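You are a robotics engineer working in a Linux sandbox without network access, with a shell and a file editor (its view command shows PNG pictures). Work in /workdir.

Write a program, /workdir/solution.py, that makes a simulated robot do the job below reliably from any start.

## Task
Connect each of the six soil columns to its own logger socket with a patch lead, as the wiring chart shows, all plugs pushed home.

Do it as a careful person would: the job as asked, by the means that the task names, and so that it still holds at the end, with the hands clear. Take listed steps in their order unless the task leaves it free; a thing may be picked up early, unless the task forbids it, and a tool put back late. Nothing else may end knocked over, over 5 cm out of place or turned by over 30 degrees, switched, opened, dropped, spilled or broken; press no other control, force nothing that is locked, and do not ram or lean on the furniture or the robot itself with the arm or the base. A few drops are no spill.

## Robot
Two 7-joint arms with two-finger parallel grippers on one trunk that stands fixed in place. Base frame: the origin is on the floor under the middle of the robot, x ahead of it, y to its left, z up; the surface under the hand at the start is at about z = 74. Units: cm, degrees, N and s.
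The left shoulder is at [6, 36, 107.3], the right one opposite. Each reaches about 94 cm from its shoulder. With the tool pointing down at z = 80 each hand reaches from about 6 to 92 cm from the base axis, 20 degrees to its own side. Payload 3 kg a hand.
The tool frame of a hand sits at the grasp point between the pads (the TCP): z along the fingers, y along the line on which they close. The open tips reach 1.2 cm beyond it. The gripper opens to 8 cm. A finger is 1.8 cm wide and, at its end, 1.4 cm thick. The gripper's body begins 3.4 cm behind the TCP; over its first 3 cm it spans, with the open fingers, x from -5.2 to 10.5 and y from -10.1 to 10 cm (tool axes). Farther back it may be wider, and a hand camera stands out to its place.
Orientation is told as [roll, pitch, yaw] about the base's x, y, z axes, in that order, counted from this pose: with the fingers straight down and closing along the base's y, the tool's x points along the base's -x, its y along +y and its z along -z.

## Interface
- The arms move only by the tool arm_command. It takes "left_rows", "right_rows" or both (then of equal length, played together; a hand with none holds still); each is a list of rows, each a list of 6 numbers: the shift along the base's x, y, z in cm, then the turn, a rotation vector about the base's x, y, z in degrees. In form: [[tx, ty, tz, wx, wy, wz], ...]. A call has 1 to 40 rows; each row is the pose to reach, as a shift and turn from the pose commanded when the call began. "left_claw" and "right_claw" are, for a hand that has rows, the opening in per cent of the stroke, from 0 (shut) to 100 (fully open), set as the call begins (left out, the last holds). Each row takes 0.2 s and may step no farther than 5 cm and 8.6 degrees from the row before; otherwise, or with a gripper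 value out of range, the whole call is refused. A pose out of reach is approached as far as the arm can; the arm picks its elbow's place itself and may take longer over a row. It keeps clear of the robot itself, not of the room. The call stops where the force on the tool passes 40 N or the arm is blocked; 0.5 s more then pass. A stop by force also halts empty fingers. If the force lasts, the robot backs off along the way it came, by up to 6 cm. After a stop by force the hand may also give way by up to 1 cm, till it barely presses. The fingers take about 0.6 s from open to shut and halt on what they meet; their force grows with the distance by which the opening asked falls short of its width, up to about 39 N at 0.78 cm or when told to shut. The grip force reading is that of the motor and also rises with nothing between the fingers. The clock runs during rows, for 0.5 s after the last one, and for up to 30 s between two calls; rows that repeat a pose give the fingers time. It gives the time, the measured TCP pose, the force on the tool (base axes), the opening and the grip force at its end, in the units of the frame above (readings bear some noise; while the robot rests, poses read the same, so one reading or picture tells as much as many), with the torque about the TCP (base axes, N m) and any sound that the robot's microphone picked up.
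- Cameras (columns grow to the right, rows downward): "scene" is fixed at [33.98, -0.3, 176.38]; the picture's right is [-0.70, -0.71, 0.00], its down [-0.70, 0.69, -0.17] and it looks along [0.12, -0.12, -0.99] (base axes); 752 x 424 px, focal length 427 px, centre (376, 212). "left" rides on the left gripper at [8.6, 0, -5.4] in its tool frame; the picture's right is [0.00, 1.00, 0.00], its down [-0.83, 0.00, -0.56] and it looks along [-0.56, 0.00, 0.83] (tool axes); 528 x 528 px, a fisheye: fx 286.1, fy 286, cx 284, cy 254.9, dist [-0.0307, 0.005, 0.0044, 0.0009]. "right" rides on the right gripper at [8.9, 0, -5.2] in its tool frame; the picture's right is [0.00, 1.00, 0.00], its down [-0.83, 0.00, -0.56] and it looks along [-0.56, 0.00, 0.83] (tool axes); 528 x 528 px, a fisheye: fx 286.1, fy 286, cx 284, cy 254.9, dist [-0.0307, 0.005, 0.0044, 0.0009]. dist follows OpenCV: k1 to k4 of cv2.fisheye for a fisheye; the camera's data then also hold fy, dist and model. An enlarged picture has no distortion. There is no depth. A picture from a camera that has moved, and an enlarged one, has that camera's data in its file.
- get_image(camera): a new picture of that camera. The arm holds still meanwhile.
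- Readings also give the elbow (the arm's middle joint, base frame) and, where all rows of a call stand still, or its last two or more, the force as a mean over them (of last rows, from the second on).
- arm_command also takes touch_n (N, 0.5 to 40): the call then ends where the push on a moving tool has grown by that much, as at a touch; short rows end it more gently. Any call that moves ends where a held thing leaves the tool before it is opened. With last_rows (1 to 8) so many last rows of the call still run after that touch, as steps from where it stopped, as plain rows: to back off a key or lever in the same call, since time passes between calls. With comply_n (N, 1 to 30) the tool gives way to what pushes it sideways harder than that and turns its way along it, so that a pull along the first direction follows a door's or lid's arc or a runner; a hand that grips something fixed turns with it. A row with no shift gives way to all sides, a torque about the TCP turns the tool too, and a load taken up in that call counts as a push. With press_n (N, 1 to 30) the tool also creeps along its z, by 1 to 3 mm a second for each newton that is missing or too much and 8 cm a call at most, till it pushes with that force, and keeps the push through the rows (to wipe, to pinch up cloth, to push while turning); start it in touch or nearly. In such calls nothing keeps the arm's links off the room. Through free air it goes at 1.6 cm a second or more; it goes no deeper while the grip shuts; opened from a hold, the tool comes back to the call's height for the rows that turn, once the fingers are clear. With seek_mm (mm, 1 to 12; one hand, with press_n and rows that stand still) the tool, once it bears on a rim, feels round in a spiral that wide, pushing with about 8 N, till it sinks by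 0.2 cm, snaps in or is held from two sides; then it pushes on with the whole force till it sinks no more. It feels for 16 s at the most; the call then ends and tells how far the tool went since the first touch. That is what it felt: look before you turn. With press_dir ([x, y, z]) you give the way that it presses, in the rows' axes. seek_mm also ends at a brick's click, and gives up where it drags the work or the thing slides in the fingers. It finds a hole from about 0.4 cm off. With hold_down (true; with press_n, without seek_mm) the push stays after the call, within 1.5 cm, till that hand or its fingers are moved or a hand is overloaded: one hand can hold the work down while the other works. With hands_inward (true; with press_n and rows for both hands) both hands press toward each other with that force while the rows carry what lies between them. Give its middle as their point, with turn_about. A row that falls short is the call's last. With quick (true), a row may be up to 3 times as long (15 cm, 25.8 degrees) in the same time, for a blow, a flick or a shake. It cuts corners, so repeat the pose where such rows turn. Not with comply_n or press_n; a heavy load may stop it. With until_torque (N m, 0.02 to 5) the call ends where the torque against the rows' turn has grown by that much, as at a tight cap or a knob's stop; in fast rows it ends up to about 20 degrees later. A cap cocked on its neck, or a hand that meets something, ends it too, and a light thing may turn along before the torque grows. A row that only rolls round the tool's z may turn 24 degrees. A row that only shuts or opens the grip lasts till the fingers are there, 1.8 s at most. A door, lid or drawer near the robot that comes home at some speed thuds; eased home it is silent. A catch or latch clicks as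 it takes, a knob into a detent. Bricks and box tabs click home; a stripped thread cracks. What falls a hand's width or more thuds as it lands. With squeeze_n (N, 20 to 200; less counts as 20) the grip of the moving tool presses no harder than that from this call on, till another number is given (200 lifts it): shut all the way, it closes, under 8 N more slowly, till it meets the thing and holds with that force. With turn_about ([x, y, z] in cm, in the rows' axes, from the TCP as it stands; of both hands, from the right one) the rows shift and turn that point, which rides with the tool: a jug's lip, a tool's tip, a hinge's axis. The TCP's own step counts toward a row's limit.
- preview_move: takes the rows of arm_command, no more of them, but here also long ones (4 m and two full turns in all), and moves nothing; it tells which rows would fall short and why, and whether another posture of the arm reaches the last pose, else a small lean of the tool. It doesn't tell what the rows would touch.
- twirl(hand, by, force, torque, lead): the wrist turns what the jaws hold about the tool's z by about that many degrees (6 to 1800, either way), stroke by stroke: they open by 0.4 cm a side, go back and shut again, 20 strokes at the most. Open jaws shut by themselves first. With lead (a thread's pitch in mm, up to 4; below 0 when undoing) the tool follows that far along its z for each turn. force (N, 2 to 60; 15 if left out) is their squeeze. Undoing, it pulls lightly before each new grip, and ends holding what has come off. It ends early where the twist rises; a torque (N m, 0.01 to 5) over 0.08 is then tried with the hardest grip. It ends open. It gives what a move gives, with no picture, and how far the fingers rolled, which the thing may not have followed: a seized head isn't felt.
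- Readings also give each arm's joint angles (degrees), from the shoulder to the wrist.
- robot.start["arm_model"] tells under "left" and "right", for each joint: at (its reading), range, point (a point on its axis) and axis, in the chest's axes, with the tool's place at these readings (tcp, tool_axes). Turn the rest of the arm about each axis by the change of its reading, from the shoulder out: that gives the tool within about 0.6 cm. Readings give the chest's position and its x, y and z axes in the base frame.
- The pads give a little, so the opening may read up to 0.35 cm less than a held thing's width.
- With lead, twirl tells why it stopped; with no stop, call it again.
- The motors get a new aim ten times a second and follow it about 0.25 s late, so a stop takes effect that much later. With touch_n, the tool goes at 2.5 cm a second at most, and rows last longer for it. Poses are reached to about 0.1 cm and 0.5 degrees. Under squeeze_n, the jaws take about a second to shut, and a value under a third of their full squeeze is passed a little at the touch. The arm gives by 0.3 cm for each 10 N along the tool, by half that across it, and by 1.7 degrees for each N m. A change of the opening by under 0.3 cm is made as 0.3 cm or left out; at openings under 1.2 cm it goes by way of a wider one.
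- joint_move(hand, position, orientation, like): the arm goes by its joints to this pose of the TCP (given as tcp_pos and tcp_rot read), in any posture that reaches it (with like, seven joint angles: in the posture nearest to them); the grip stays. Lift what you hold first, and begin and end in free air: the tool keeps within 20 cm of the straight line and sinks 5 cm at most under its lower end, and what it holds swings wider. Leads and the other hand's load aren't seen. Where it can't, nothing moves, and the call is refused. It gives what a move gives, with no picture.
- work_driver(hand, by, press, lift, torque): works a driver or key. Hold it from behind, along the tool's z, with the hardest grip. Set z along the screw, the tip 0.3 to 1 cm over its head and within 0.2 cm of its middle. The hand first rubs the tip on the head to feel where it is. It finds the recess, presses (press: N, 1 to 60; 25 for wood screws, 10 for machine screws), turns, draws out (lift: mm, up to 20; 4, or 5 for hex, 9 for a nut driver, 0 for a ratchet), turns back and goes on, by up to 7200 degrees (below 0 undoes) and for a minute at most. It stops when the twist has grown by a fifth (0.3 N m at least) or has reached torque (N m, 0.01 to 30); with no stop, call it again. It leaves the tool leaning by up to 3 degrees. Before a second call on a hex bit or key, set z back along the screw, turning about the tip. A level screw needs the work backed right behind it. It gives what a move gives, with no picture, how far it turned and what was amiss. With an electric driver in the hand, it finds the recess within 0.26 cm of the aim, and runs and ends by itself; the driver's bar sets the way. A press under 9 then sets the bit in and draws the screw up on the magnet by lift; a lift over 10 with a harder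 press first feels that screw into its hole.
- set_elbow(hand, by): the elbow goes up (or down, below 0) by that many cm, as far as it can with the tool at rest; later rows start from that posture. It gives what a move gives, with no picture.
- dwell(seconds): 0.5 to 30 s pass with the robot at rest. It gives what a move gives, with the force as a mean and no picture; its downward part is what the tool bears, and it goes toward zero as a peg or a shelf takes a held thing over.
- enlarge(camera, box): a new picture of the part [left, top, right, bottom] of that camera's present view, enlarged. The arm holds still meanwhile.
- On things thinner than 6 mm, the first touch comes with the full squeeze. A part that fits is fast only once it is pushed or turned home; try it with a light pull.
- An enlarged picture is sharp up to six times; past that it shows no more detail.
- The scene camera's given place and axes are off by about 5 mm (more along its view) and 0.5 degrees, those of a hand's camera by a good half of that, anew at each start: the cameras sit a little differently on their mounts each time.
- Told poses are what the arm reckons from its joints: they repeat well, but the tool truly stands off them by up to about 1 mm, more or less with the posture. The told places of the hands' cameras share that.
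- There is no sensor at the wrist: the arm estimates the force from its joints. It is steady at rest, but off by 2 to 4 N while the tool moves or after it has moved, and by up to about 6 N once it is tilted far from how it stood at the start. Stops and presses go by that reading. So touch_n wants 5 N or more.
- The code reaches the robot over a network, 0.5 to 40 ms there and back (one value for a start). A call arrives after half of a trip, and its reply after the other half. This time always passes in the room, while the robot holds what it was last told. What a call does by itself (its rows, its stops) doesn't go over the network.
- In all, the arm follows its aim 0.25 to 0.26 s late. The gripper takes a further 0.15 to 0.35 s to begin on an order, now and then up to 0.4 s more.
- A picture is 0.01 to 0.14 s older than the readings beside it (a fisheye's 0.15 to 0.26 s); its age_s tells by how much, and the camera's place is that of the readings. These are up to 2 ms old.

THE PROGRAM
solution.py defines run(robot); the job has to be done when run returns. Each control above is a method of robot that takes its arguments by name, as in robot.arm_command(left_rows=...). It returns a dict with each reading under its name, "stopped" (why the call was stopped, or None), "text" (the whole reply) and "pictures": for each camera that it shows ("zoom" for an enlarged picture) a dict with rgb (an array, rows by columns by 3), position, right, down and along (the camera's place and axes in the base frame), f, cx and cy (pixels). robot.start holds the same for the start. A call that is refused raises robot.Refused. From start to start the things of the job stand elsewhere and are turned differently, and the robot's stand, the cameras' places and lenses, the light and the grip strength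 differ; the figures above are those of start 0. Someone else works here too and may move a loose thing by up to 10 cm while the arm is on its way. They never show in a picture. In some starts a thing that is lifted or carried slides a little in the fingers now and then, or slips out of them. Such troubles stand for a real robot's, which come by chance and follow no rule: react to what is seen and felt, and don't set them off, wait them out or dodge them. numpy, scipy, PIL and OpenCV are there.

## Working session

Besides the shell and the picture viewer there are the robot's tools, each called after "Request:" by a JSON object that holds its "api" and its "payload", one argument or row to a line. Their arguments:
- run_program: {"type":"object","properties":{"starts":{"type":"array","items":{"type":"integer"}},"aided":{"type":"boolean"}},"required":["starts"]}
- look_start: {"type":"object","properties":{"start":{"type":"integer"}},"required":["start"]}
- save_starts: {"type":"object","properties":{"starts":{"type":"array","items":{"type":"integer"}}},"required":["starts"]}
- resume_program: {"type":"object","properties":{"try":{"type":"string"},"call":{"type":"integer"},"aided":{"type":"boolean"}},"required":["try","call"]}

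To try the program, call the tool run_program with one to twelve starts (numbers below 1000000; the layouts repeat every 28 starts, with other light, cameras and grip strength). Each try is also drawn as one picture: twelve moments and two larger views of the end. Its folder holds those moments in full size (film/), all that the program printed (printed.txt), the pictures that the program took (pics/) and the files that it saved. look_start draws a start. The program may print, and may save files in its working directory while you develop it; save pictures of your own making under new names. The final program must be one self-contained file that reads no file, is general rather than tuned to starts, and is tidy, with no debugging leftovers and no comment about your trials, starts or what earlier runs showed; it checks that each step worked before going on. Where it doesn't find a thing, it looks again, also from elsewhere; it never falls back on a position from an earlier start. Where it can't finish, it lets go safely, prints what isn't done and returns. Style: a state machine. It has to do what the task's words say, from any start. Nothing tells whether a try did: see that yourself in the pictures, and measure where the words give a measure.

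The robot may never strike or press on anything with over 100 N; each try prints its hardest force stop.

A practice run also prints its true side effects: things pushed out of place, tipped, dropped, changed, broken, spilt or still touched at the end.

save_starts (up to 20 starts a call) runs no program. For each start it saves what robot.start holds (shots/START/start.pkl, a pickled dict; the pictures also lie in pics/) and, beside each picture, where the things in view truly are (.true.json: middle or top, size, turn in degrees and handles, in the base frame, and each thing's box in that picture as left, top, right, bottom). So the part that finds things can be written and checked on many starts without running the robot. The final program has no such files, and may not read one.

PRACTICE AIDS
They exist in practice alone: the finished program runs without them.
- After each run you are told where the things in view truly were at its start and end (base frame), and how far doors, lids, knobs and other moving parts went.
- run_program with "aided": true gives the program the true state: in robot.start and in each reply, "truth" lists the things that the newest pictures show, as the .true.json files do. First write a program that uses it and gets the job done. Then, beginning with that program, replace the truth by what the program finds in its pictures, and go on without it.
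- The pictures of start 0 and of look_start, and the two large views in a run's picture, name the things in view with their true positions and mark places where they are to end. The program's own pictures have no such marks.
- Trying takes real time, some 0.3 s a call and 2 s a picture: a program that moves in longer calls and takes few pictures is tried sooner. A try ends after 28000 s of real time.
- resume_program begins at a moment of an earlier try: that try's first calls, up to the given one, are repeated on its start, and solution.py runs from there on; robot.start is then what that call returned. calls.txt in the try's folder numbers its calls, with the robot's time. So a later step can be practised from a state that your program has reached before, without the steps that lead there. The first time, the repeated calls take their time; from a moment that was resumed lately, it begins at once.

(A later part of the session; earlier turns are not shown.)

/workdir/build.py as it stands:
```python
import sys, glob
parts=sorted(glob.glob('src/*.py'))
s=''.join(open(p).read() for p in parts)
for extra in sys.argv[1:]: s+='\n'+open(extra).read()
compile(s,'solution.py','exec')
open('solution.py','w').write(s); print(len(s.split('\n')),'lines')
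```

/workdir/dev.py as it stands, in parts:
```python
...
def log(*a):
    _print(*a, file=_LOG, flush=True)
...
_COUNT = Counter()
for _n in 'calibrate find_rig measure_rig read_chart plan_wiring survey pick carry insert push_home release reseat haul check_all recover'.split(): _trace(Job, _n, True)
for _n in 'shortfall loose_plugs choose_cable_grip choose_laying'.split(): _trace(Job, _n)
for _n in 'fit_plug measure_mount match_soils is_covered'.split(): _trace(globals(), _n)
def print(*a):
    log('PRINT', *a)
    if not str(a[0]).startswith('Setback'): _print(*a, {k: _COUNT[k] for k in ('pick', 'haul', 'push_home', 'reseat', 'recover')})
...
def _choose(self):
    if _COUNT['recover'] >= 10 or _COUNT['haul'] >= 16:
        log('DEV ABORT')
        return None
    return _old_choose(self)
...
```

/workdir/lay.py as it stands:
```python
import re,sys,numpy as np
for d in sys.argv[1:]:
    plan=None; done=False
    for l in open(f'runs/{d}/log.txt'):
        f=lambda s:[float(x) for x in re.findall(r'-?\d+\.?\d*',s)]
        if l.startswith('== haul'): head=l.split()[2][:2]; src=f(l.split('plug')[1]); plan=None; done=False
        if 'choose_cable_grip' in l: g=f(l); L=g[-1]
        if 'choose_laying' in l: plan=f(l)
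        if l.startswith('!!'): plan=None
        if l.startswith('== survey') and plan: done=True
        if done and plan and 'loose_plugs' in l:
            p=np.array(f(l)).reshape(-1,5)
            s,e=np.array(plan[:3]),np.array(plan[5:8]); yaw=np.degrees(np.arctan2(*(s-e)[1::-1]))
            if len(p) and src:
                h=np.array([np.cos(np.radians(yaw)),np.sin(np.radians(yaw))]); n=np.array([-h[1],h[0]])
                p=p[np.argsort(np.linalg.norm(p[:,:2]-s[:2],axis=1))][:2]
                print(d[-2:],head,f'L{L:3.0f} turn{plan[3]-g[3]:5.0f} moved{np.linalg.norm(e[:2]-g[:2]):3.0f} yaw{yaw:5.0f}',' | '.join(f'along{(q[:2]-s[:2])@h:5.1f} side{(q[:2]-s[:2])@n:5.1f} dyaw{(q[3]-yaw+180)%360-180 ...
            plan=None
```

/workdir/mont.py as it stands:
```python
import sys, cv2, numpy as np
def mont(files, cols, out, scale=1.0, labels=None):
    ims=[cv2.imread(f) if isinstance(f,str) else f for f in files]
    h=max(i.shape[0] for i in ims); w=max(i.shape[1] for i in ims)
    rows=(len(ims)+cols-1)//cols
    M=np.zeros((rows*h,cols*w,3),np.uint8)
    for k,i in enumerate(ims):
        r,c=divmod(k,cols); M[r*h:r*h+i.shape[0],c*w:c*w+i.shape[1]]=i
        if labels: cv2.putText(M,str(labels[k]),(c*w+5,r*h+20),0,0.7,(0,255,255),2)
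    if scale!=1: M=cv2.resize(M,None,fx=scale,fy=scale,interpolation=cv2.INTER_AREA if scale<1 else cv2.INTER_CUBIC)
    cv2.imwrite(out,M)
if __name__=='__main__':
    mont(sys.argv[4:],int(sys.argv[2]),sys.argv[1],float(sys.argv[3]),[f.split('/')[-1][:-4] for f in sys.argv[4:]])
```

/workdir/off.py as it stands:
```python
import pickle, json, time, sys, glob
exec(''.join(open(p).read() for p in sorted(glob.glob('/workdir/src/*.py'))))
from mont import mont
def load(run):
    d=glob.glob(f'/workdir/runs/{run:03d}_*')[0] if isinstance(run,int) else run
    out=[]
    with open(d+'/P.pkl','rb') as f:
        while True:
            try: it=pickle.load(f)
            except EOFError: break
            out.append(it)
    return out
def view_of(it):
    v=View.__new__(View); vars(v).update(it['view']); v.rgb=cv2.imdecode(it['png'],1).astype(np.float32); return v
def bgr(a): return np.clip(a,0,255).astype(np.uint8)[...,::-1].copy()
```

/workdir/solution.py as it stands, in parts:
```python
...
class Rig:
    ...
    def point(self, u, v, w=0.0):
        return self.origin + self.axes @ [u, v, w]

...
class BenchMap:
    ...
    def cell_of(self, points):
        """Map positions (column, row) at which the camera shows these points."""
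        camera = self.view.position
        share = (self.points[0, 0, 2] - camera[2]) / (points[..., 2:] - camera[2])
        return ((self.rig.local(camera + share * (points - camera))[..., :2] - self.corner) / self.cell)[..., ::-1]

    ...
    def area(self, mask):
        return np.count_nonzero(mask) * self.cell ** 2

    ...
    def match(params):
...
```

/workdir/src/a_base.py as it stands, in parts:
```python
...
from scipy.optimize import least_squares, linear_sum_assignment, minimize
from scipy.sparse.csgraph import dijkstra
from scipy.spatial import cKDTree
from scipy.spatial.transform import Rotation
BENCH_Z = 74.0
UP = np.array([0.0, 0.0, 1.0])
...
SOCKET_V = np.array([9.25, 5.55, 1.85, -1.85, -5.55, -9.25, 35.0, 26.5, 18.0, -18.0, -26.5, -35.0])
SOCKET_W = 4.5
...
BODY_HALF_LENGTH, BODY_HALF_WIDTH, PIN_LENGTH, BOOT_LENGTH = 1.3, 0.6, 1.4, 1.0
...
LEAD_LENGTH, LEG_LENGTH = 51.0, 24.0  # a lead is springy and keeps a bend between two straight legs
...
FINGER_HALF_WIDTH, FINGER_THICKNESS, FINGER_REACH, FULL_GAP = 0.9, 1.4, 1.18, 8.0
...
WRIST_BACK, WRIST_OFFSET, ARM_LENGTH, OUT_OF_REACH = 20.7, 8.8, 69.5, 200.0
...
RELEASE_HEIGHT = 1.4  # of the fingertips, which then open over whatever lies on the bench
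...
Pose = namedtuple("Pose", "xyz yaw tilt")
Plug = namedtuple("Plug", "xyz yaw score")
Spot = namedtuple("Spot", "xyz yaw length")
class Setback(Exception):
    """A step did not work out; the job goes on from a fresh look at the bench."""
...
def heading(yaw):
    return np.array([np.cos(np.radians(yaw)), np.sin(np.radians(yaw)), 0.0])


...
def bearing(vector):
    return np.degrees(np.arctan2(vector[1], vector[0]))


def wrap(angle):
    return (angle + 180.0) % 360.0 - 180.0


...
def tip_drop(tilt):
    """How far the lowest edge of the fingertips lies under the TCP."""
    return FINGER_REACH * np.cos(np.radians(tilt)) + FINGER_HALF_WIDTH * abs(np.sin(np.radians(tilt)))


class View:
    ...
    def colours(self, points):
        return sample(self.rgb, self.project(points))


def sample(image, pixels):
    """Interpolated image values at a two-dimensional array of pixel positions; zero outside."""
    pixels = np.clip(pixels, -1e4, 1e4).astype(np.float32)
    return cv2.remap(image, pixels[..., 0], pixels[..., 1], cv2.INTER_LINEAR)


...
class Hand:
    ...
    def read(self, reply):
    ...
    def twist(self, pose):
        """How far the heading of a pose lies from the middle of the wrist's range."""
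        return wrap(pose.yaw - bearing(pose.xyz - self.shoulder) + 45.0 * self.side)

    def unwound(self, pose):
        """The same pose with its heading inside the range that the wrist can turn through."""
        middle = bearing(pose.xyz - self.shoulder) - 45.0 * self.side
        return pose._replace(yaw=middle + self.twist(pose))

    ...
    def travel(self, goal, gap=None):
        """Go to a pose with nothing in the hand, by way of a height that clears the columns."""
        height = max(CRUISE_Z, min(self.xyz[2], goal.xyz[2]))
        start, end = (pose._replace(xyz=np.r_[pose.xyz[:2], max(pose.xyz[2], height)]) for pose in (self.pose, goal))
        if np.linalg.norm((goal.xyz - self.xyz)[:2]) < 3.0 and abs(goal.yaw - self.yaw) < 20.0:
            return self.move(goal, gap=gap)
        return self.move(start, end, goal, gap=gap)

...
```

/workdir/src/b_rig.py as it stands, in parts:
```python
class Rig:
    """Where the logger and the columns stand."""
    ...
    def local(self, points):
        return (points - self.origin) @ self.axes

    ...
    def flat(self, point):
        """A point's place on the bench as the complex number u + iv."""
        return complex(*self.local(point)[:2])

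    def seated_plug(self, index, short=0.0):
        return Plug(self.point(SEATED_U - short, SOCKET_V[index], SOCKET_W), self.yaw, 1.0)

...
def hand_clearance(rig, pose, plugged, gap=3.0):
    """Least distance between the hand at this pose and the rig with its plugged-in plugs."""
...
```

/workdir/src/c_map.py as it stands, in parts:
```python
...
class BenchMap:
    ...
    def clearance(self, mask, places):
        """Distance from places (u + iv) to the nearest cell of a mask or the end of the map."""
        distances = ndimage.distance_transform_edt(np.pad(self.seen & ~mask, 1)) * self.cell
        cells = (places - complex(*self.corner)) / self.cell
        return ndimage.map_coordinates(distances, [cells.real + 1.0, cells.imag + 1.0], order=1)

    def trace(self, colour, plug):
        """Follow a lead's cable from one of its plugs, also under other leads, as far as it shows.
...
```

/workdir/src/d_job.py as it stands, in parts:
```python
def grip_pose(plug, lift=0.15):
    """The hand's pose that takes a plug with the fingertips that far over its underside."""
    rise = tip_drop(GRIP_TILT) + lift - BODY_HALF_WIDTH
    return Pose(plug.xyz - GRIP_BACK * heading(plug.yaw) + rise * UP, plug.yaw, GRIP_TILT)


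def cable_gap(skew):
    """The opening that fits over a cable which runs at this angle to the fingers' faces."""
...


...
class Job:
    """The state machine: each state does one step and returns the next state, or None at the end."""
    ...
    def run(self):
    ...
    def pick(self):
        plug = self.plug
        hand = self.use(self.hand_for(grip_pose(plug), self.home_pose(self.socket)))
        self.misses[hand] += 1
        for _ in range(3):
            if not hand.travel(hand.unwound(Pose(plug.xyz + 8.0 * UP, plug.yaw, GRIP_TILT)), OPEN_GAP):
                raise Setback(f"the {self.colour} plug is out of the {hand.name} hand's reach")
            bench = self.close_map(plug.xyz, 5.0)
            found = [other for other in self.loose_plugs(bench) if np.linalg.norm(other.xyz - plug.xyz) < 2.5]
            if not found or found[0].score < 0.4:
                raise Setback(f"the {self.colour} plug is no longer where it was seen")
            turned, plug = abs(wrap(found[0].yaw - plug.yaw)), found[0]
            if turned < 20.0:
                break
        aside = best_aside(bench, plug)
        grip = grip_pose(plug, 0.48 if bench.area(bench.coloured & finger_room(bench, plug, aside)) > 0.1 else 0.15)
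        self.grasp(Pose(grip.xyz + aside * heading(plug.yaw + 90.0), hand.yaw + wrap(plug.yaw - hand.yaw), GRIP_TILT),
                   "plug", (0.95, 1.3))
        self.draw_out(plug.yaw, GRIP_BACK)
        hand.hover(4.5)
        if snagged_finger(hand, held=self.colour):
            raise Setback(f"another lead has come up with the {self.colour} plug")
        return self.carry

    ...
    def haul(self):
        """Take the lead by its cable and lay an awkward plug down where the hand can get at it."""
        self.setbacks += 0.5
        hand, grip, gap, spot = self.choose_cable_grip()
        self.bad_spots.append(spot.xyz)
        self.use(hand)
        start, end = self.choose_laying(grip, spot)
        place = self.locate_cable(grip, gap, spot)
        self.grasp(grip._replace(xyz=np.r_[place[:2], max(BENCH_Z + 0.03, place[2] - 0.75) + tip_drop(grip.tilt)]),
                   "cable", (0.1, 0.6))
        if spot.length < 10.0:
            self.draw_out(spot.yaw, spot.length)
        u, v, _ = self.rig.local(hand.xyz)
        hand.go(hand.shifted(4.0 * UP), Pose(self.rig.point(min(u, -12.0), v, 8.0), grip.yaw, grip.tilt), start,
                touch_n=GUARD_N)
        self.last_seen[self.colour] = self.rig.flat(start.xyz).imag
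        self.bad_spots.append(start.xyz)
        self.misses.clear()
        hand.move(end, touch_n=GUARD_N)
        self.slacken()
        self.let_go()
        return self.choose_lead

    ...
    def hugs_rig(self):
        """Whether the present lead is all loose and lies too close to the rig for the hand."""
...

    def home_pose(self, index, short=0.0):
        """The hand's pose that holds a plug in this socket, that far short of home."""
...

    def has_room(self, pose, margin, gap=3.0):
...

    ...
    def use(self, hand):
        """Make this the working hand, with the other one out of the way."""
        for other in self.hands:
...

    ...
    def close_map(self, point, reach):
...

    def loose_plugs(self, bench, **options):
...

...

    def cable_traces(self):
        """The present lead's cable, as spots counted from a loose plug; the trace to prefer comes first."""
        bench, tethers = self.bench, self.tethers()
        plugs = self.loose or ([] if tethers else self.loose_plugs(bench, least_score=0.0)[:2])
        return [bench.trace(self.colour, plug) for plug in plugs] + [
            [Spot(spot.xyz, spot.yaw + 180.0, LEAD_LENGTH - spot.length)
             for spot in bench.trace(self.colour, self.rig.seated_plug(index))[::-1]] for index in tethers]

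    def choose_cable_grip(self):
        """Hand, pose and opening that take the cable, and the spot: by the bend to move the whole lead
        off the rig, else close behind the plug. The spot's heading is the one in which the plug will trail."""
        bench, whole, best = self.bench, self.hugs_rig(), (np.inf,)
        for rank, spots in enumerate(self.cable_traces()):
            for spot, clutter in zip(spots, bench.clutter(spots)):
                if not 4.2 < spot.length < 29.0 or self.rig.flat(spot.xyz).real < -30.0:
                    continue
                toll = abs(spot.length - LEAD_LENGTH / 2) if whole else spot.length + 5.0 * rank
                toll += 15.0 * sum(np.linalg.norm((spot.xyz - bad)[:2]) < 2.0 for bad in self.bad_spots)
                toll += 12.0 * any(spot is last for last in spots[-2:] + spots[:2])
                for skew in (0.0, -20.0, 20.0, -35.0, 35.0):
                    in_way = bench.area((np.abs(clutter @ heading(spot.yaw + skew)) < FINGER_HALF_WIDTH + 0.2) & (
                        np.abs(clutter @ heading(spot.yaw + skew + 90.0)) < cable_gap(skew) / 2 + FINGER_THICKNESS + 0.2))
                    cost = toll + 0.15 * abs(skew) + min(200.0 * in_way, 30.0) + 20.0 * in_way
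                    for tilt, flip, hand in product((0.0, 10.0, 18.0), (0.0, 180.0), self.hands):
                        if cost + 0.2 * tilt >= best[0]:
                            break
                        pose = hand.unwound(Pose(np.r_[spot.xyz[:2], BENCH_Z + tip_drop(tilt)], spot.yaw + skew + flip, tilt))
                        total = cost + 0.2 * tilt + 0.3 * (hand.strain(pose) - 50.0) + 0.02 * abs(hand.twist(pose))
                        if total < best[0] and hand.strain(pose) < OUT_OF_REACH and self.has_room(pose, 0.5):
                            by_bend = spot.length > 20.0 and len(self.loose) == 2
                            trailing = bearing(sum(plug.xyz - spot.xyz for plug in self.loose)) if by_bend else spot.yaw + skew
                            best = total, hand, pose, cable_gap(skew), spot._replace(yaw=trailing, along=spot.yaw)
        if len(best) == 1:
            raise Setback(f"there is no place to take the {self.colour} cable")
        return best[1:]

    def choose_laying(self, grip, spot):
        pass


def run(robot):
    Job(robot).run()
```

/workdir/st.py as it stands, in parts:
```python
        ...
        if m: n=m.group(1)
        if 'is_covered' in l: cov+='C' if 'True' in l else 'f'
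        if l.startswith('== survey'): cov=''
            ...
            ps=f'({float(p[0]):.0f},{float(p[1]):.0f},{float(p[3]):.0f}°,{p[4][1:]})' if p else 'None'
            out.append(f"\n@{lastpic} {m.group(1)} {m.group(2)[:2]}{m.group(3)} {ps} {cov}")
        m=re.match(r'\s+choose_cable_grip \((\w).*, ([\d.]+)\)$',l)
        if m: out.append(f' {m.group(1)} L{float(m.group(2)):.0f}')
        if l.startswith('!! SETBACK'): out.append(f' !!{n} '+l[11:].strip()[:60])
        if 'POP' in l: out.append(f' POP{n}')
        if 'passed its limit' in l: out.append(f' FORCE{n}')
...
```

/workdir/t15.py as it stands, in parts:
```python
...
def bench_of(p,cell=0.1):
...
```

View /workdir/v/maps.png

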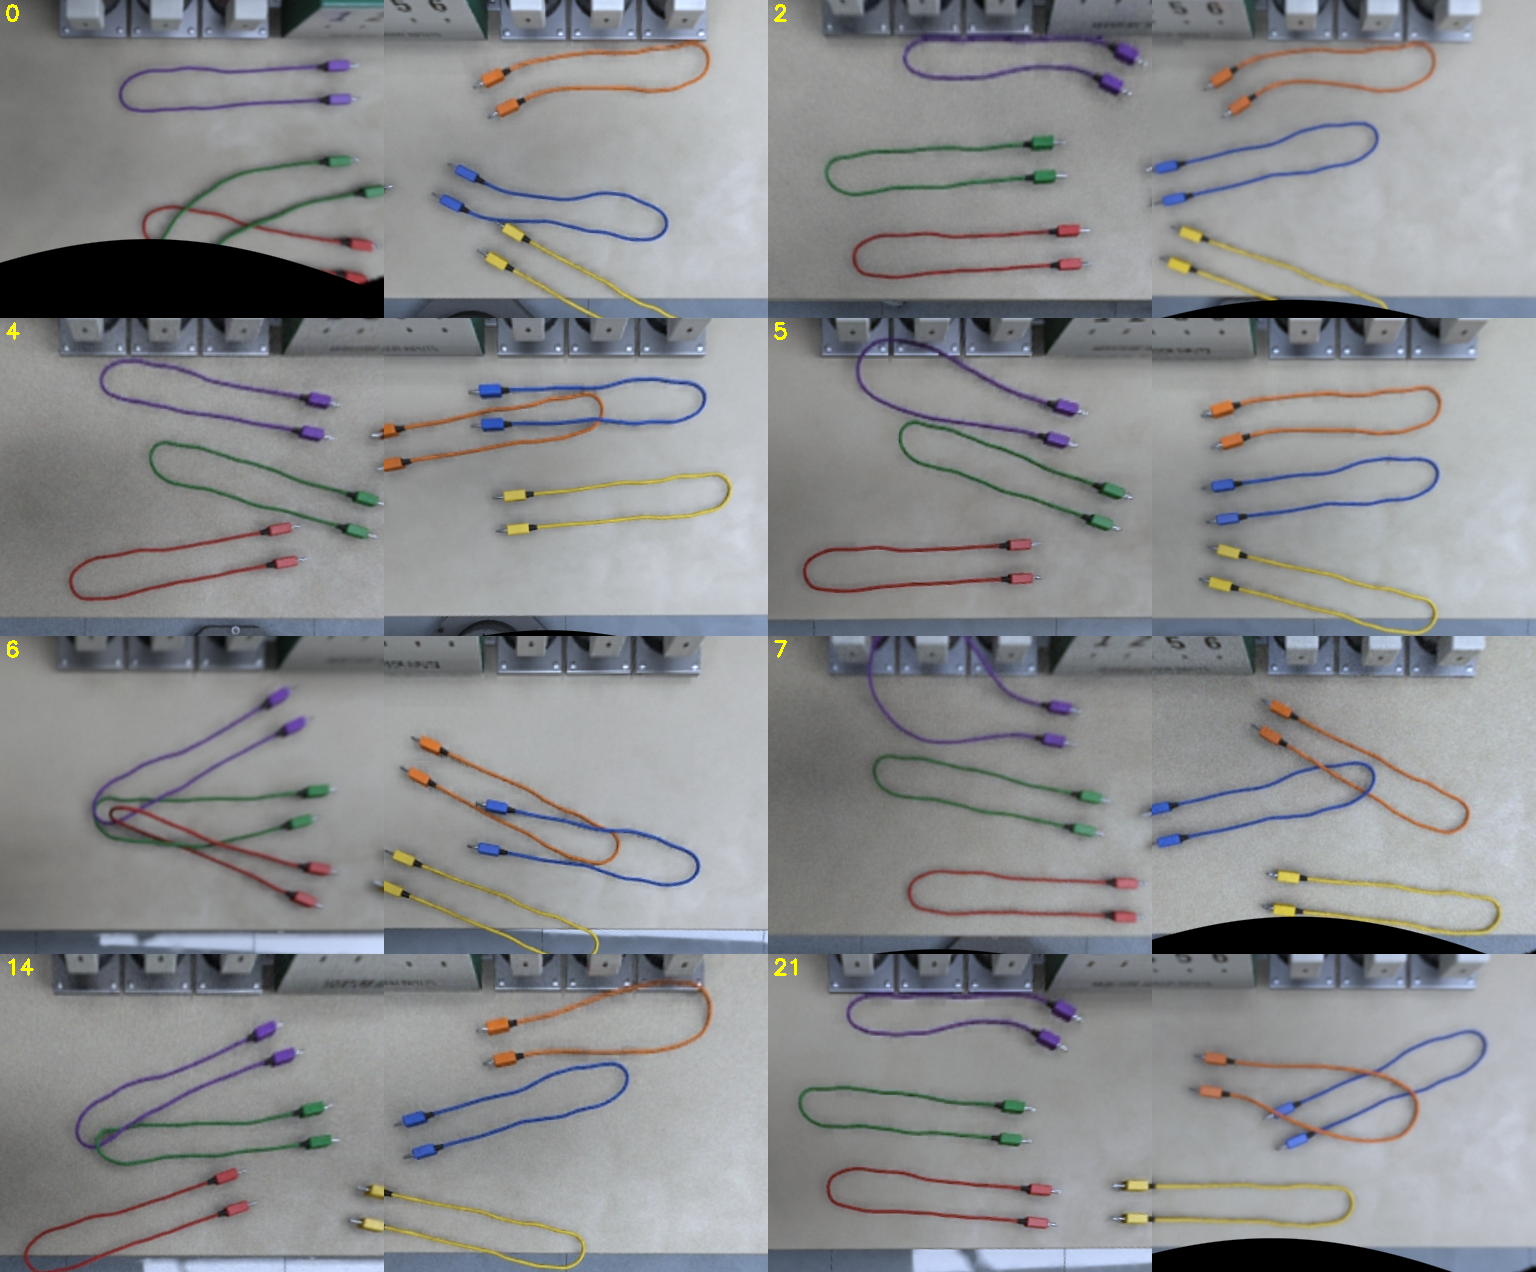

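```bash
cd /workdir && python3 - <<'EOF'
import re
p='src/d_job.py'; s=open(p).read()
s=s.replace('''        hand, grip, gap, spot = self.choose_cable_grip()
        self.bad_spots.append(spot.xyz)
        self.use(hand)
        start, end = self.choose_laying(grip, spot)
''','''        hand, grip, gap, spot, trailing = self.choose_cable_grip()
        self.bad_spots.append(spot.xyz)
        self.use(hand)
        start, end = self.choose_laying(grip, spot, trailing)
''')
a=s.index('    def cable_traces(self):'); b=s.index('def run(robot):')
new='''    def cable_traces(self):
        """The present lead's cable, as spots counted from a loose plug; the trace to prefer comes first."""
        bench, tethers = self.bench, self.tethers()
        plugs = self.loose or ([] if tethers else self.loose_plugs(bench, least_score=0.0)[:2])
        traces = [bench.trace(self.colour, plug) for plug in plugs]
        for index in tethers:
            spots = bench.trace(self.colour, self.rig.seated_plug(index))
            traces.append([Spot(spot.xyz, spot.yaw + 180.0, LEAD_LENGTH - spot.length) for spot in spots[::-1]])
        return filter(None, traces)

    def choose_cable_grip(self):
        """The hand, pose and opening that take the cable, the spot on it, and the heading in which the plug
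        will trail. The spot is by the bend to move the whole lead off the rig, else close behind the plug."""
        bench, whole, best = self.bench, self.hugs_rig(), (np.inf,)
        for rank, spots in enumerate(self.cable_traces()):
            for spot, clutter in zip(spots, bench.clutter(spots)):
                if not 4.2 < spot.length < 29.0 or self.rig.flat(spot.xyz).real < -30.0:
                    continue
                toll = abs(spot.length - LEAD_LENGTH / 2) if whole else spot.length + 5.0 * rank
                toll += 15.0 * sum(np.linalg.norm((spot.xyz - bad)[:2]) < 2.0 for bad in self.bad_spots)
                toll += 12.0 * any(spot is last for last in spots[-2:] + spots[:2])
                for skew in (0.0, -20.0, 20.0, -35.0, 35.0):
                    in_way = bench.area((np.abs(clutter @ heading(spot.yaw + skew)) < FINGER_HALF_WIDTH + 0.2) & (
                        np.abs(clutter @ heading(spot.yaw + skew + 90.0)) < cable_gap(skew) / 2 + FINGER_THICKNESS + 0.2))
                    cost = toll + 0.15 * abs(skew) + min(200.0 * in_way, 30.0) + 20.0 * in_way
                    for tilt, flip, hand in product((0.0, 10.0, 18.0), (0.0, 180.0), self.hands):
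                        if cost + 0.2 * tilt >= best[0]:
                            break
                        pose = hand.unwound(Pose(np.r_[spot.xyz[:2], BENCH_Z + tip_drop(tilt)], spot.yaw + skew + flip, tilt))
                        total = cost + 0.2 * tilt + 0.3 * (hand.strain(pose) - 50.0) + 0.02 * abs(hand.twist(pose))
                        if total < best[0] and hand.strain(pose) < OUT_OF_REACH and self.has_room(pose, 0.5):
                            by_bend = spot.length > 20.0 and len(self.loose) == 2
                            trailing = bearing(sum(plug.xyz - spot.xyz for plug in self.loose)) if by_bend else spot.yaw + skew
                            best = total, hand, pose, cable_gap(skew), spot, trailing
        if len(best) == 1:
            raise Setback(f"there is no place to take the {self.colour} cable")
        return best[1:]

    def choose_laying(self, grip, spot, trailing):
        """The poses between which the working hand descends to lay the trailing plug on bare bench,
        well off the rig, and so that the lead's bend neither hangs over the edge nor strains at its socket."""
        bench, rig, hand, tethers = self.bench, self.rig, self.hand, self.tethers()
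        length, whole = min(spot.length, LEG_LENGTH + 2.0), spot.length > 20.0 and not tethers
        u, v, yaw = (axis.ravel() for axis in np.meshgrid(
            np.arange(-26.0, -13.0, 1.25), np.arange(-38.0, 38.1, 2.0), np.arange(-120.0, 120.1, 15.0)))
        place, way, turn = u + 1j * v, np.exp(1j * np.radians(yaw)), wrap(rig.yaw + yaw - trailing)
        held, bend, socket = place - length * way, place - LEG_LENGTH * way, 1j * SOCKET_V[(tethers or [self.socket])[0]]
        others = bench.others(self.colour)

        def crowding(places):
            return (0.9 * np.maximum(places.real + 17.5, 0.0) + 0.5 * np.maximum(-24.0 - places.real, 0.0)
                    - 0.6 * np.minimum(bench.clearance(others, places), 3.0)
                    - 0.8 * np.minimum(bench.clearance(bench.bodies & (others | (not whole)), places), 7.0))

        cost = np.max([crowding(place + 1j * aside * way) for aside in ((-3.0, 3.0) if whole else (0.0,))], axis=0)
        cost += (0.6 if tethers else 0.3) * np.maximum(np.abs(bend - socket) - 23.0, 0.0)
        cost += 0.15 * np.maximum(15.0 - np.abs(bend - socket), 0.0)
        cost += 0.6 * (np.abs(bend.real - np.clip(bend.real, -29.0, -7.0)) + np.maximum(np.abs(bend.imag) - 42.0, 0.0))
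        cost += 0.0 if whole else 0.12 * np.abs(bend - rig.flat(spot.xyz - (LEG_LENGTH - length) * heading(trailing)))
        cost += 0.03 * np.abs(held - rig.flat(spot.xyz)) + 0.008 * np.abs(turn)
        cost += 2.0 * sum(np.abs(place - rig.flat(bad)) < 3.0 for bad in self.bad_spots)
        slack = LEAD_LENGTH - length - 4.0 if tethers else np.inf
        height = np.minimum(length + 4.0, SOCKET_W + np.sqrt(np.maximum(slack ** 2 - np.abs(place - socket) ** 2, 12.0)))
        cost += np.maximum(np.maximum(np.abs(place - socket), np.abs(held - socket)) - slack, 0.0)
        cost[(held.real < -30.0) | (np.abs(held.imag) > 45.0) | (np.abs(hand.twist(grip) + turn) > 160.0)] = np.inf
        home, best = self.home_pose(self.socket), (np.inf,)
        for k in np.argsort(cost):
            if cost[k] >= best[0]:
                break
            start = Pose(rig.point(u[k], v[k], height[k]), grip.yaw + turn[k], grip.tilt)
            end = start._replace(xyz=rig.point(held[k].real, held[k].imag, RELEASE_HEIGHT + tip_drop(grip.tilt)))
            pick = grip_pose(Plug(rig.point(u[k], v[k], BODY_HALF_WIDTH), rig.yaw + yaw[k], 1.0))
            strain = hand.strain(start, end) + min(other.strain(pick, home) for other in self.hands)
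            if cost[k] + 0.1 * (strain - 100.0) < best[0] and strain < OUT_OF_REACH and self.has_room(end, 2.0):
                best = cost[k] + 0.1 * (strain - 100.0), start, end
        if len(best) == 1:
            raise Setback(f"there is no place to lay the {self.colour} plug")
        return best[1:]

    def locate_cable(self, grip, gap, spot):
        """Where a spot of the cable truly is, from two close views: it may stand well off the bench."""
        hand, camera, across = self.hand, self.bench.view.position, heading(spot.yaw + 90.0)
        heights, offsets = np.meshgrid(np.arange(0.2, 6.1, 0.15), np.arange(-1.2, 1.21, 0.05))
        shares = (BENCH_Z + heights.reshape(-1, 1) - camera[2]) / (spot.xyz[2] - camera[2])
        places = camera + shares * (spot.xyz - camera) + offsets.reshape(-1, 1) * across
        stretches = places[:, None] + np.linspace(-0.7, 0.7, 8)[:, None] * heading(spot.yaw)
        support = np.ones(len(places))
        for aside in (-np.copysign(4.5, across @ self.rig.inward), 0.0):
            if not hand.travel(grip._replace(xyz=grip.xyz + 8.0 * UP + aside * across), gap):
                raise Setback(f"the {self.colour} cable is out of the {hand.name} hand's reach")
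            bench = self.close_map(spot.xyz, 7.0)
            cable = cv2.GaussianBlur(bench.leads[self.colour].astype(np.float32), (0, 0), 0.15 / bench.cell)
            support *= sample(cable, bench.cell_of(stretches)).mean(axis=1)
        best = np.argmax(np.sqrt(support) - 0.04 * heights.ravel() - 0.1 * np.abs(offsets.ravel()))
        if support[best] < 0.12:
            raise Setback(f"the {self.colour} cable is no longer where it was seen")
        return places[best]


'''
s=s[:a]+new+s[b:]
open(p,'w').write(s)
p='src/a_base.py'; s=open(p).read()
s=s.replace("from scipy.sparse.csgraph import dijkstra\n","")
open(p,'w').write(s)
p='dev.py'; s=open(p).read()
s=s.replace("'shortfall loose_plugs choose_cable_grip choose_laying'","'shortfall loose_plugs choose_cable_grip choose_laying locate_cable hugs_rig'")
s=s.replace("'fit_plug measure_mount match_soils is_covered'","'fit_plug measure_mount match_soils is_covered snagged_finger best_aside'")
s=s.replace("_COUNT['recover'] >= 10 or _COUNT['haul'] >= 16","_COUNT['recover'] >= 12 or _COUNT['haul'] >= 20")
s=s.replace(" 'is_covered best_aside'","")
s=s.replace("snagged_finger best_aside","snagged_finger")
open(p,'w').write(s)
p='st.py'; s=open(p).read()
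s=s.replace(r"""m=re.match(r'\s+choose_cable_grip \((\w).*, ([\d.]+)\)$',l)""",r"""m=re.match(r'\s+choose_cable_grip \((\w).*, ([\d.]+)\), \S+\)$',l)""")
s=s.replace("""        if 'POP' in l""","""        m=re.match(r'\\s+locate_cable .*, ([\\d.]+)\\]',l)
        if m: out.append(f' h{float(m.group(1))-74:.1f}')
        if re.match(r'\\s+snagged_finger -?1',l): out.append(f' SNAG{n}')
        if 'POP' in l""")
s=s.replace("""out.append(f"\\n@{lastpic} {m.group(1)} {m.group(2)[:2]}{m.group(3)} {ps} {cov}")""","""out.append(f"\\n@{lastpic} {m.group(1)} {m.group(2)[:2]}{m.group(3)} {ps if m.group(1)=='pick' else seen} {cov}")""")
s=s.replace("""        if 'is_covered' in l""","""        if 'loose_plugs' in l:
            q=[float(x) for x in re.findall(r'-?\\d+\\.?\\d*',l)]
            seen=' '.join(f'[{q[k]:.0f},{q[k+1]:.0f},{q[k+3]:.0f}°]' for k in range(0,min(len(q),10),5))
        if 'is_covered' in l""")
open(p,'w').write(s)
p='lay.py'; s=open(p).read()
s=s.replace("L=g[-1]","L=g[-2]")
open(p,'w').write(s)
EOF
python3 build.py dev.py; python3 -m pyflakes solution.py 2>/dev/null | head; grep -n "loose_plugs\|choose_cable" runs/015_start30/log.txt | head -5
```

```text
1401 lines
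39:   loose_plugs (([68.96, -7.97, 74.6], 121.00, 0.56), ([72.27, -5.78, 74.6], 120.00, 0.54))
43:   loose_plugs (([68.96, -7.97, 74.6], 121.00, 0.56), ([72.27, -5.78, 74.6], 120.00, 0.54))
44:   choose_cable_grip (right, ([74.14, -31.33, 75.43], -1.64, 18.00), 1.40, 27.33)
58:   loose_plugs (([55.74, -12.3, 74.6], 117.00, 0.75), ([63.95, -9.34, 74.6], 99.00, 0.58))
64:   loose_plugs (([64.0, -8.94, 74.6], 100.00, 0.75))
```

```bash
cd /workdir && cat > t19.py <<'EOF'
from t15 import *
import re
class FakeRobot:
    start=pickle.load(open('shots/0/start.pkl','rb')); Refused=KeyError
def job_of(p):
    j=Job(FakeRobot); n=p['note']; j.rig=Rig(*n['rig']); j.colour=n['colour']; j.socket=n['socket']; j.plugged=dict(n['plugged'])
    j.hand=j.hands[p['hand']=='right']; j.bench=bench_of(p)
    j.loose=j.loose_plugs(j.bench)[:2-len(j.tethers())]; j.loose.sort(key=lambda plug:-j.rig.flat(plug.xyz).real)
    return j
def draw(j):
    b=j.bench; im=bgr(b.view.colours(b.points)*1.2); t=time.time()
    px=lambda x:tuple(np.round((j.rig.local(x)[:2]-b.corner)/b.cell)[::-1].astype(int).tolist())
    try:
        hand,grip,gap,spot,tr=j.choose_cable_grip(); j.hand=hand; j.bad_spots.append(spot.xyz)
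        for s in (-1,1):
            c=[grip.xyz+x*heading(grip.yaw)+s*(gap/2+y)*heading(grip.yaw+90) for x,y in ((-.9,0),(.9,0),(.9,1.4),(-.9,1.4))]
            cv2.polylines(im,[np.array([px(x) for x in c])],True,(255,255,255),1)
        s,e=j.choose_laying(grip,spot,tr)
        cv2.arrowedLine(im,px(e.xyz),px(s.xyz),(0,0,0),2); txt=f'{hand.name[0]} L{spot.length:.0f} t{grip.tilt:.0f} turn{s.yaw-grip.yaw:.0f} h{s.xyz[2]-74:.0f}'
    except Setback as x: txt=str(x)
    o=np.zeros((334,721,3),np.uint8); o[:im.shape[0],:im.shape[1]]=im
    return o[::-1,::-1].copy(),txt+f' {time.time()-t:.1f}s'
if __name__=='__main__':
    ims=[];names=[]
    for d in sys.argv[2:]:
        P={p['n']:p for p in load('runs/'+d)}; ns=[]
        for l in open(f'runs/{d}/log.txt'):
            m=re.match(r'#(\d+) pic . overview',l)
            if m: n=int(m.group(1))
            if l.startswith('== haul'): ns.append(n)
        for n in ns[:int(sys.argv[1])]:
            j=job_of(P[n]); im,txt=draw(j); ims.append(im); names.append(f'{d[-2:]}:{n} {j.colour[:2]}{j.socket} {txt}')
    mont(ims,3,'v/a.png',0.75,names)
EOF
python3 t19.py 9 014_start0 014_start1 && python3 -c "
import cv2; print(cv2.imread('/workdir/v/a.png').shape)"
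```

```text
(752, 1622, 3)
```

View /workdir/v/a.png

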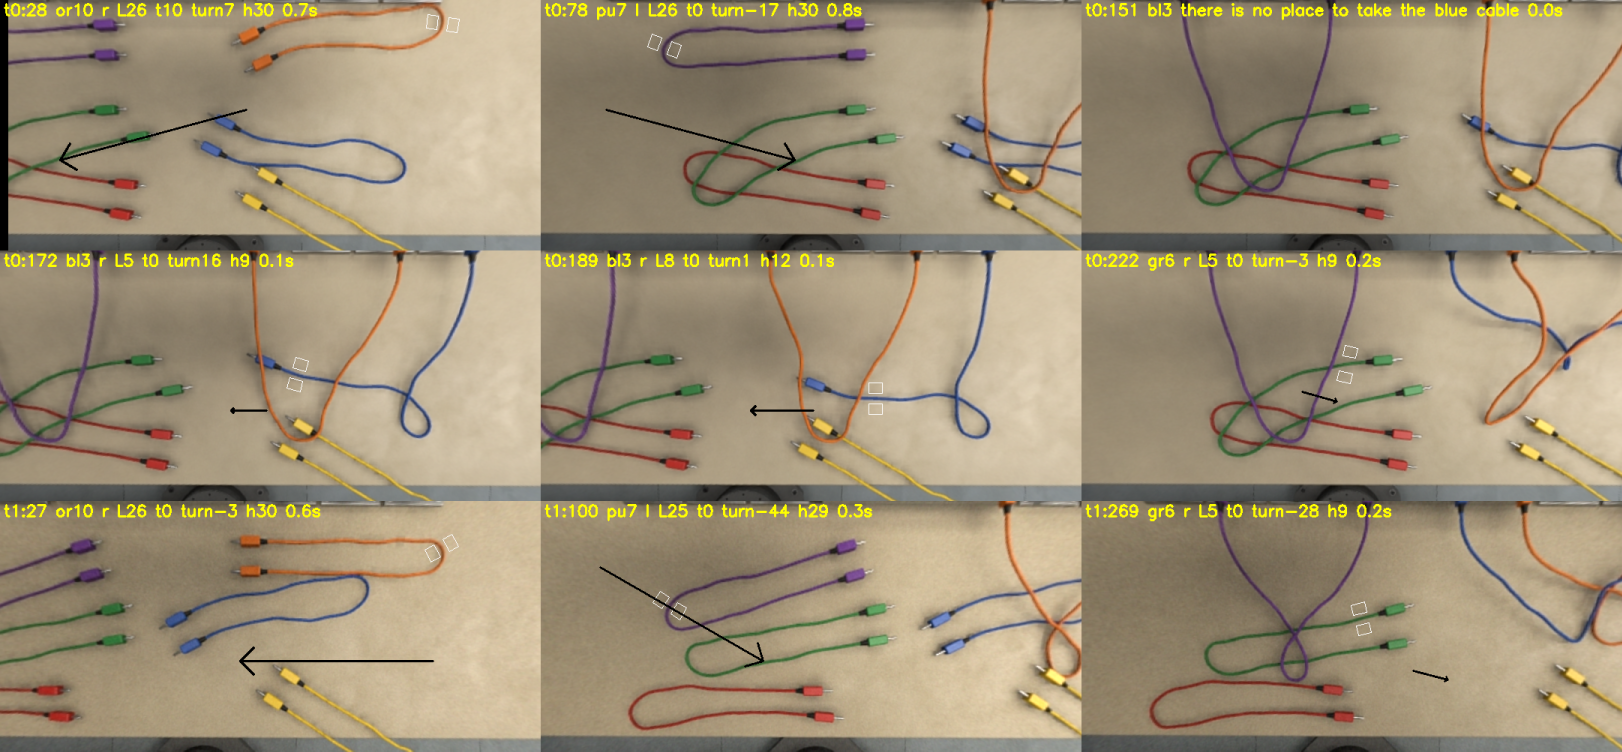

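```bash
cd /workdir && cat > t20.py <<'EOF'
from off import *
rig=Rig([70,0,74],0)
for plugged in ([],[10,1,4,7]):
  for v in (0,-8,-14,-22,-30):
    row=[]
    for yaw in range(0,181,15):
        u=next(u for u in np.arange(-2,-20,-0.25) if hand_clearance(rig,grip_pose(Plug(rig.point(u,v,0.6),yaw,1)),plugged)>0.5)
        row.append(f'{yaw}:{u:.1f}')
    print(len(plugged),v,' '.join(row))
EOF
python3 t20.py
```

```text
0 0 0:-2.8 15:-3.2 30:-5.5 45:-7.5 60:-9.2 75:-10.5 90:-10.8 105:-12.2 120:-13.2 135:-13.0 150:-13.2 165:-14.2 180:-14.2
0 -8 0:-2.8 15:-3.2 30:-5.5 45:-6.2 60:-7.5 75:-10.5 90:-10.8 105:-12.0 120:-13.2 135:-13.0 150:-12.2 165:-14.2 180:-14.2
0 -14 0:-2.8 15:-2.2 30:-3.5 45:-5.8 60:-9.2 75:-10.5 90:-10.8 105:-12.0 120:-11.2 135:-13.0 150:-13.2 165:-13.8 180:-14.2
0 -22 0:-2.0 15:-2.0 30:-3.5 45:-6.5 60:-9.2 75:-10.5 90:-10.8 105:-12.0 120:-10.5 135:-11.8 150:-13.2 165:-13.8 180:-11.2
0 -30 0:-2.0 15:-2.0 30:-4.2 45:-6.8 60:-9.2 75:-10.2 90:-10.8 105:-11.8 120:-11.5 135:-11.8 150:-13.2 165:-13.8 180:-14.2
4 0 0:-3.5 15:-5.2 30:-7.0 45:-9.2 60:-12.5 75:-13.5 90:-10.8 105:-12.2 120:-13.2 135:-13.0 150:-16.8 165:-17.0 180:-14.2
4 -8 0:-4.5 15:-4.0 30:-5.5 45:-6.2 60:-7.5 75:-10.5 90:-10.8 105:-14.0 120:-15.0 135:-13.2 150:-12.2 165:-14.2 180:-17.8
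4 -14 0:-3.5 15:-2.2 30:-3.5 45:-5.8 60:-9.2 75:-10.5 90:-10.8 105:-12.0 120:-11.2 135:-13.0 150:-13.2 165:-13.8 180:-14.2
4 -22 0:-3.5 15:-5.0 30:-6.2 45:-8.2 60:-12.5 75:-13.5 90:-14.2 105:-12.0 120:-10.5 135:-11.8 150:-16.8 165:-17.2 180:-11.2
4 -30 0:-4.5 15:-3.8 30:-4.2 45:-6.8 60:-9.2 75:-10.2 90:-10.8 105:-11.8 120:-14.0 135:-14.2 150:-13.2 165:-13.8 180:-14.2
```

```bash
cd /workdir && python3 - <<'EOF'
p='src/d_job.py'; s=open(p).read()
s=s.replace('''        bench, tethers = self.bench, self.tethers()
        plugs = self.loose or ([] if tethers else self.loose_plugs(bench, least_score=0.0)[:2])
        traces = [bench.trace(self.colour, plug) for plug in plugs]
        for index in tethers:
            spots = bench.trace(self.colour, self.rig.seated_plug(index))
            traces.append([Spot(spot.xyz, spot.yaw + 180.0, LEAD_LENGTH - spot.length) for spot in spots[::-1]])
        return filter(None, traces)
''','''        bench = self.bench
        traces = [bench.trace(self.colour, plug) for plug in self.loose]
        for index in self.tethers():
            spots = bench.trace(self.colour, self.rig.seated_plug(index))
            traces.append([Spot(spot.xyz, spot.yaw + 180.0, LEAD_LENGTH - spot.length) for spot in spots[::-1]])
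        if not self.loose:
            traces += [bench.trace(self.colour, plug) for plug in self.loose_plugs(bench, least_score=0.0)[:2]]
        return filter(None, traces)
''')
s=s.replace('''            np.arange(-26.0, -13.0, 1.25), np''','''            np.arange(-26.0, -10.0, 1.25), np''')
s=s.replace('''        others = bench.others(self.colour)

        def crowding(places):
            return (0.9 * np.maximum(places.real + 17.5, 0.0)''','''        others, elbow_room = bench.others(self.colour), 7.0 + 10.0 * np.sin(np.radians(np.minimum(np.abs(yaw) + 15.0, 90.0)))

        def crowding(places):
            return (0.9 * np.maximum(places.real + elbow_room, 0.0)''')
open(p,'w').write(s)
EOF
python3 build.py dev.py && python3 t19.py 1 015_start3{0,1,2,3,4,5,6,7,8,9} 015_start4{0,1}
```

```text
1402 lines
```

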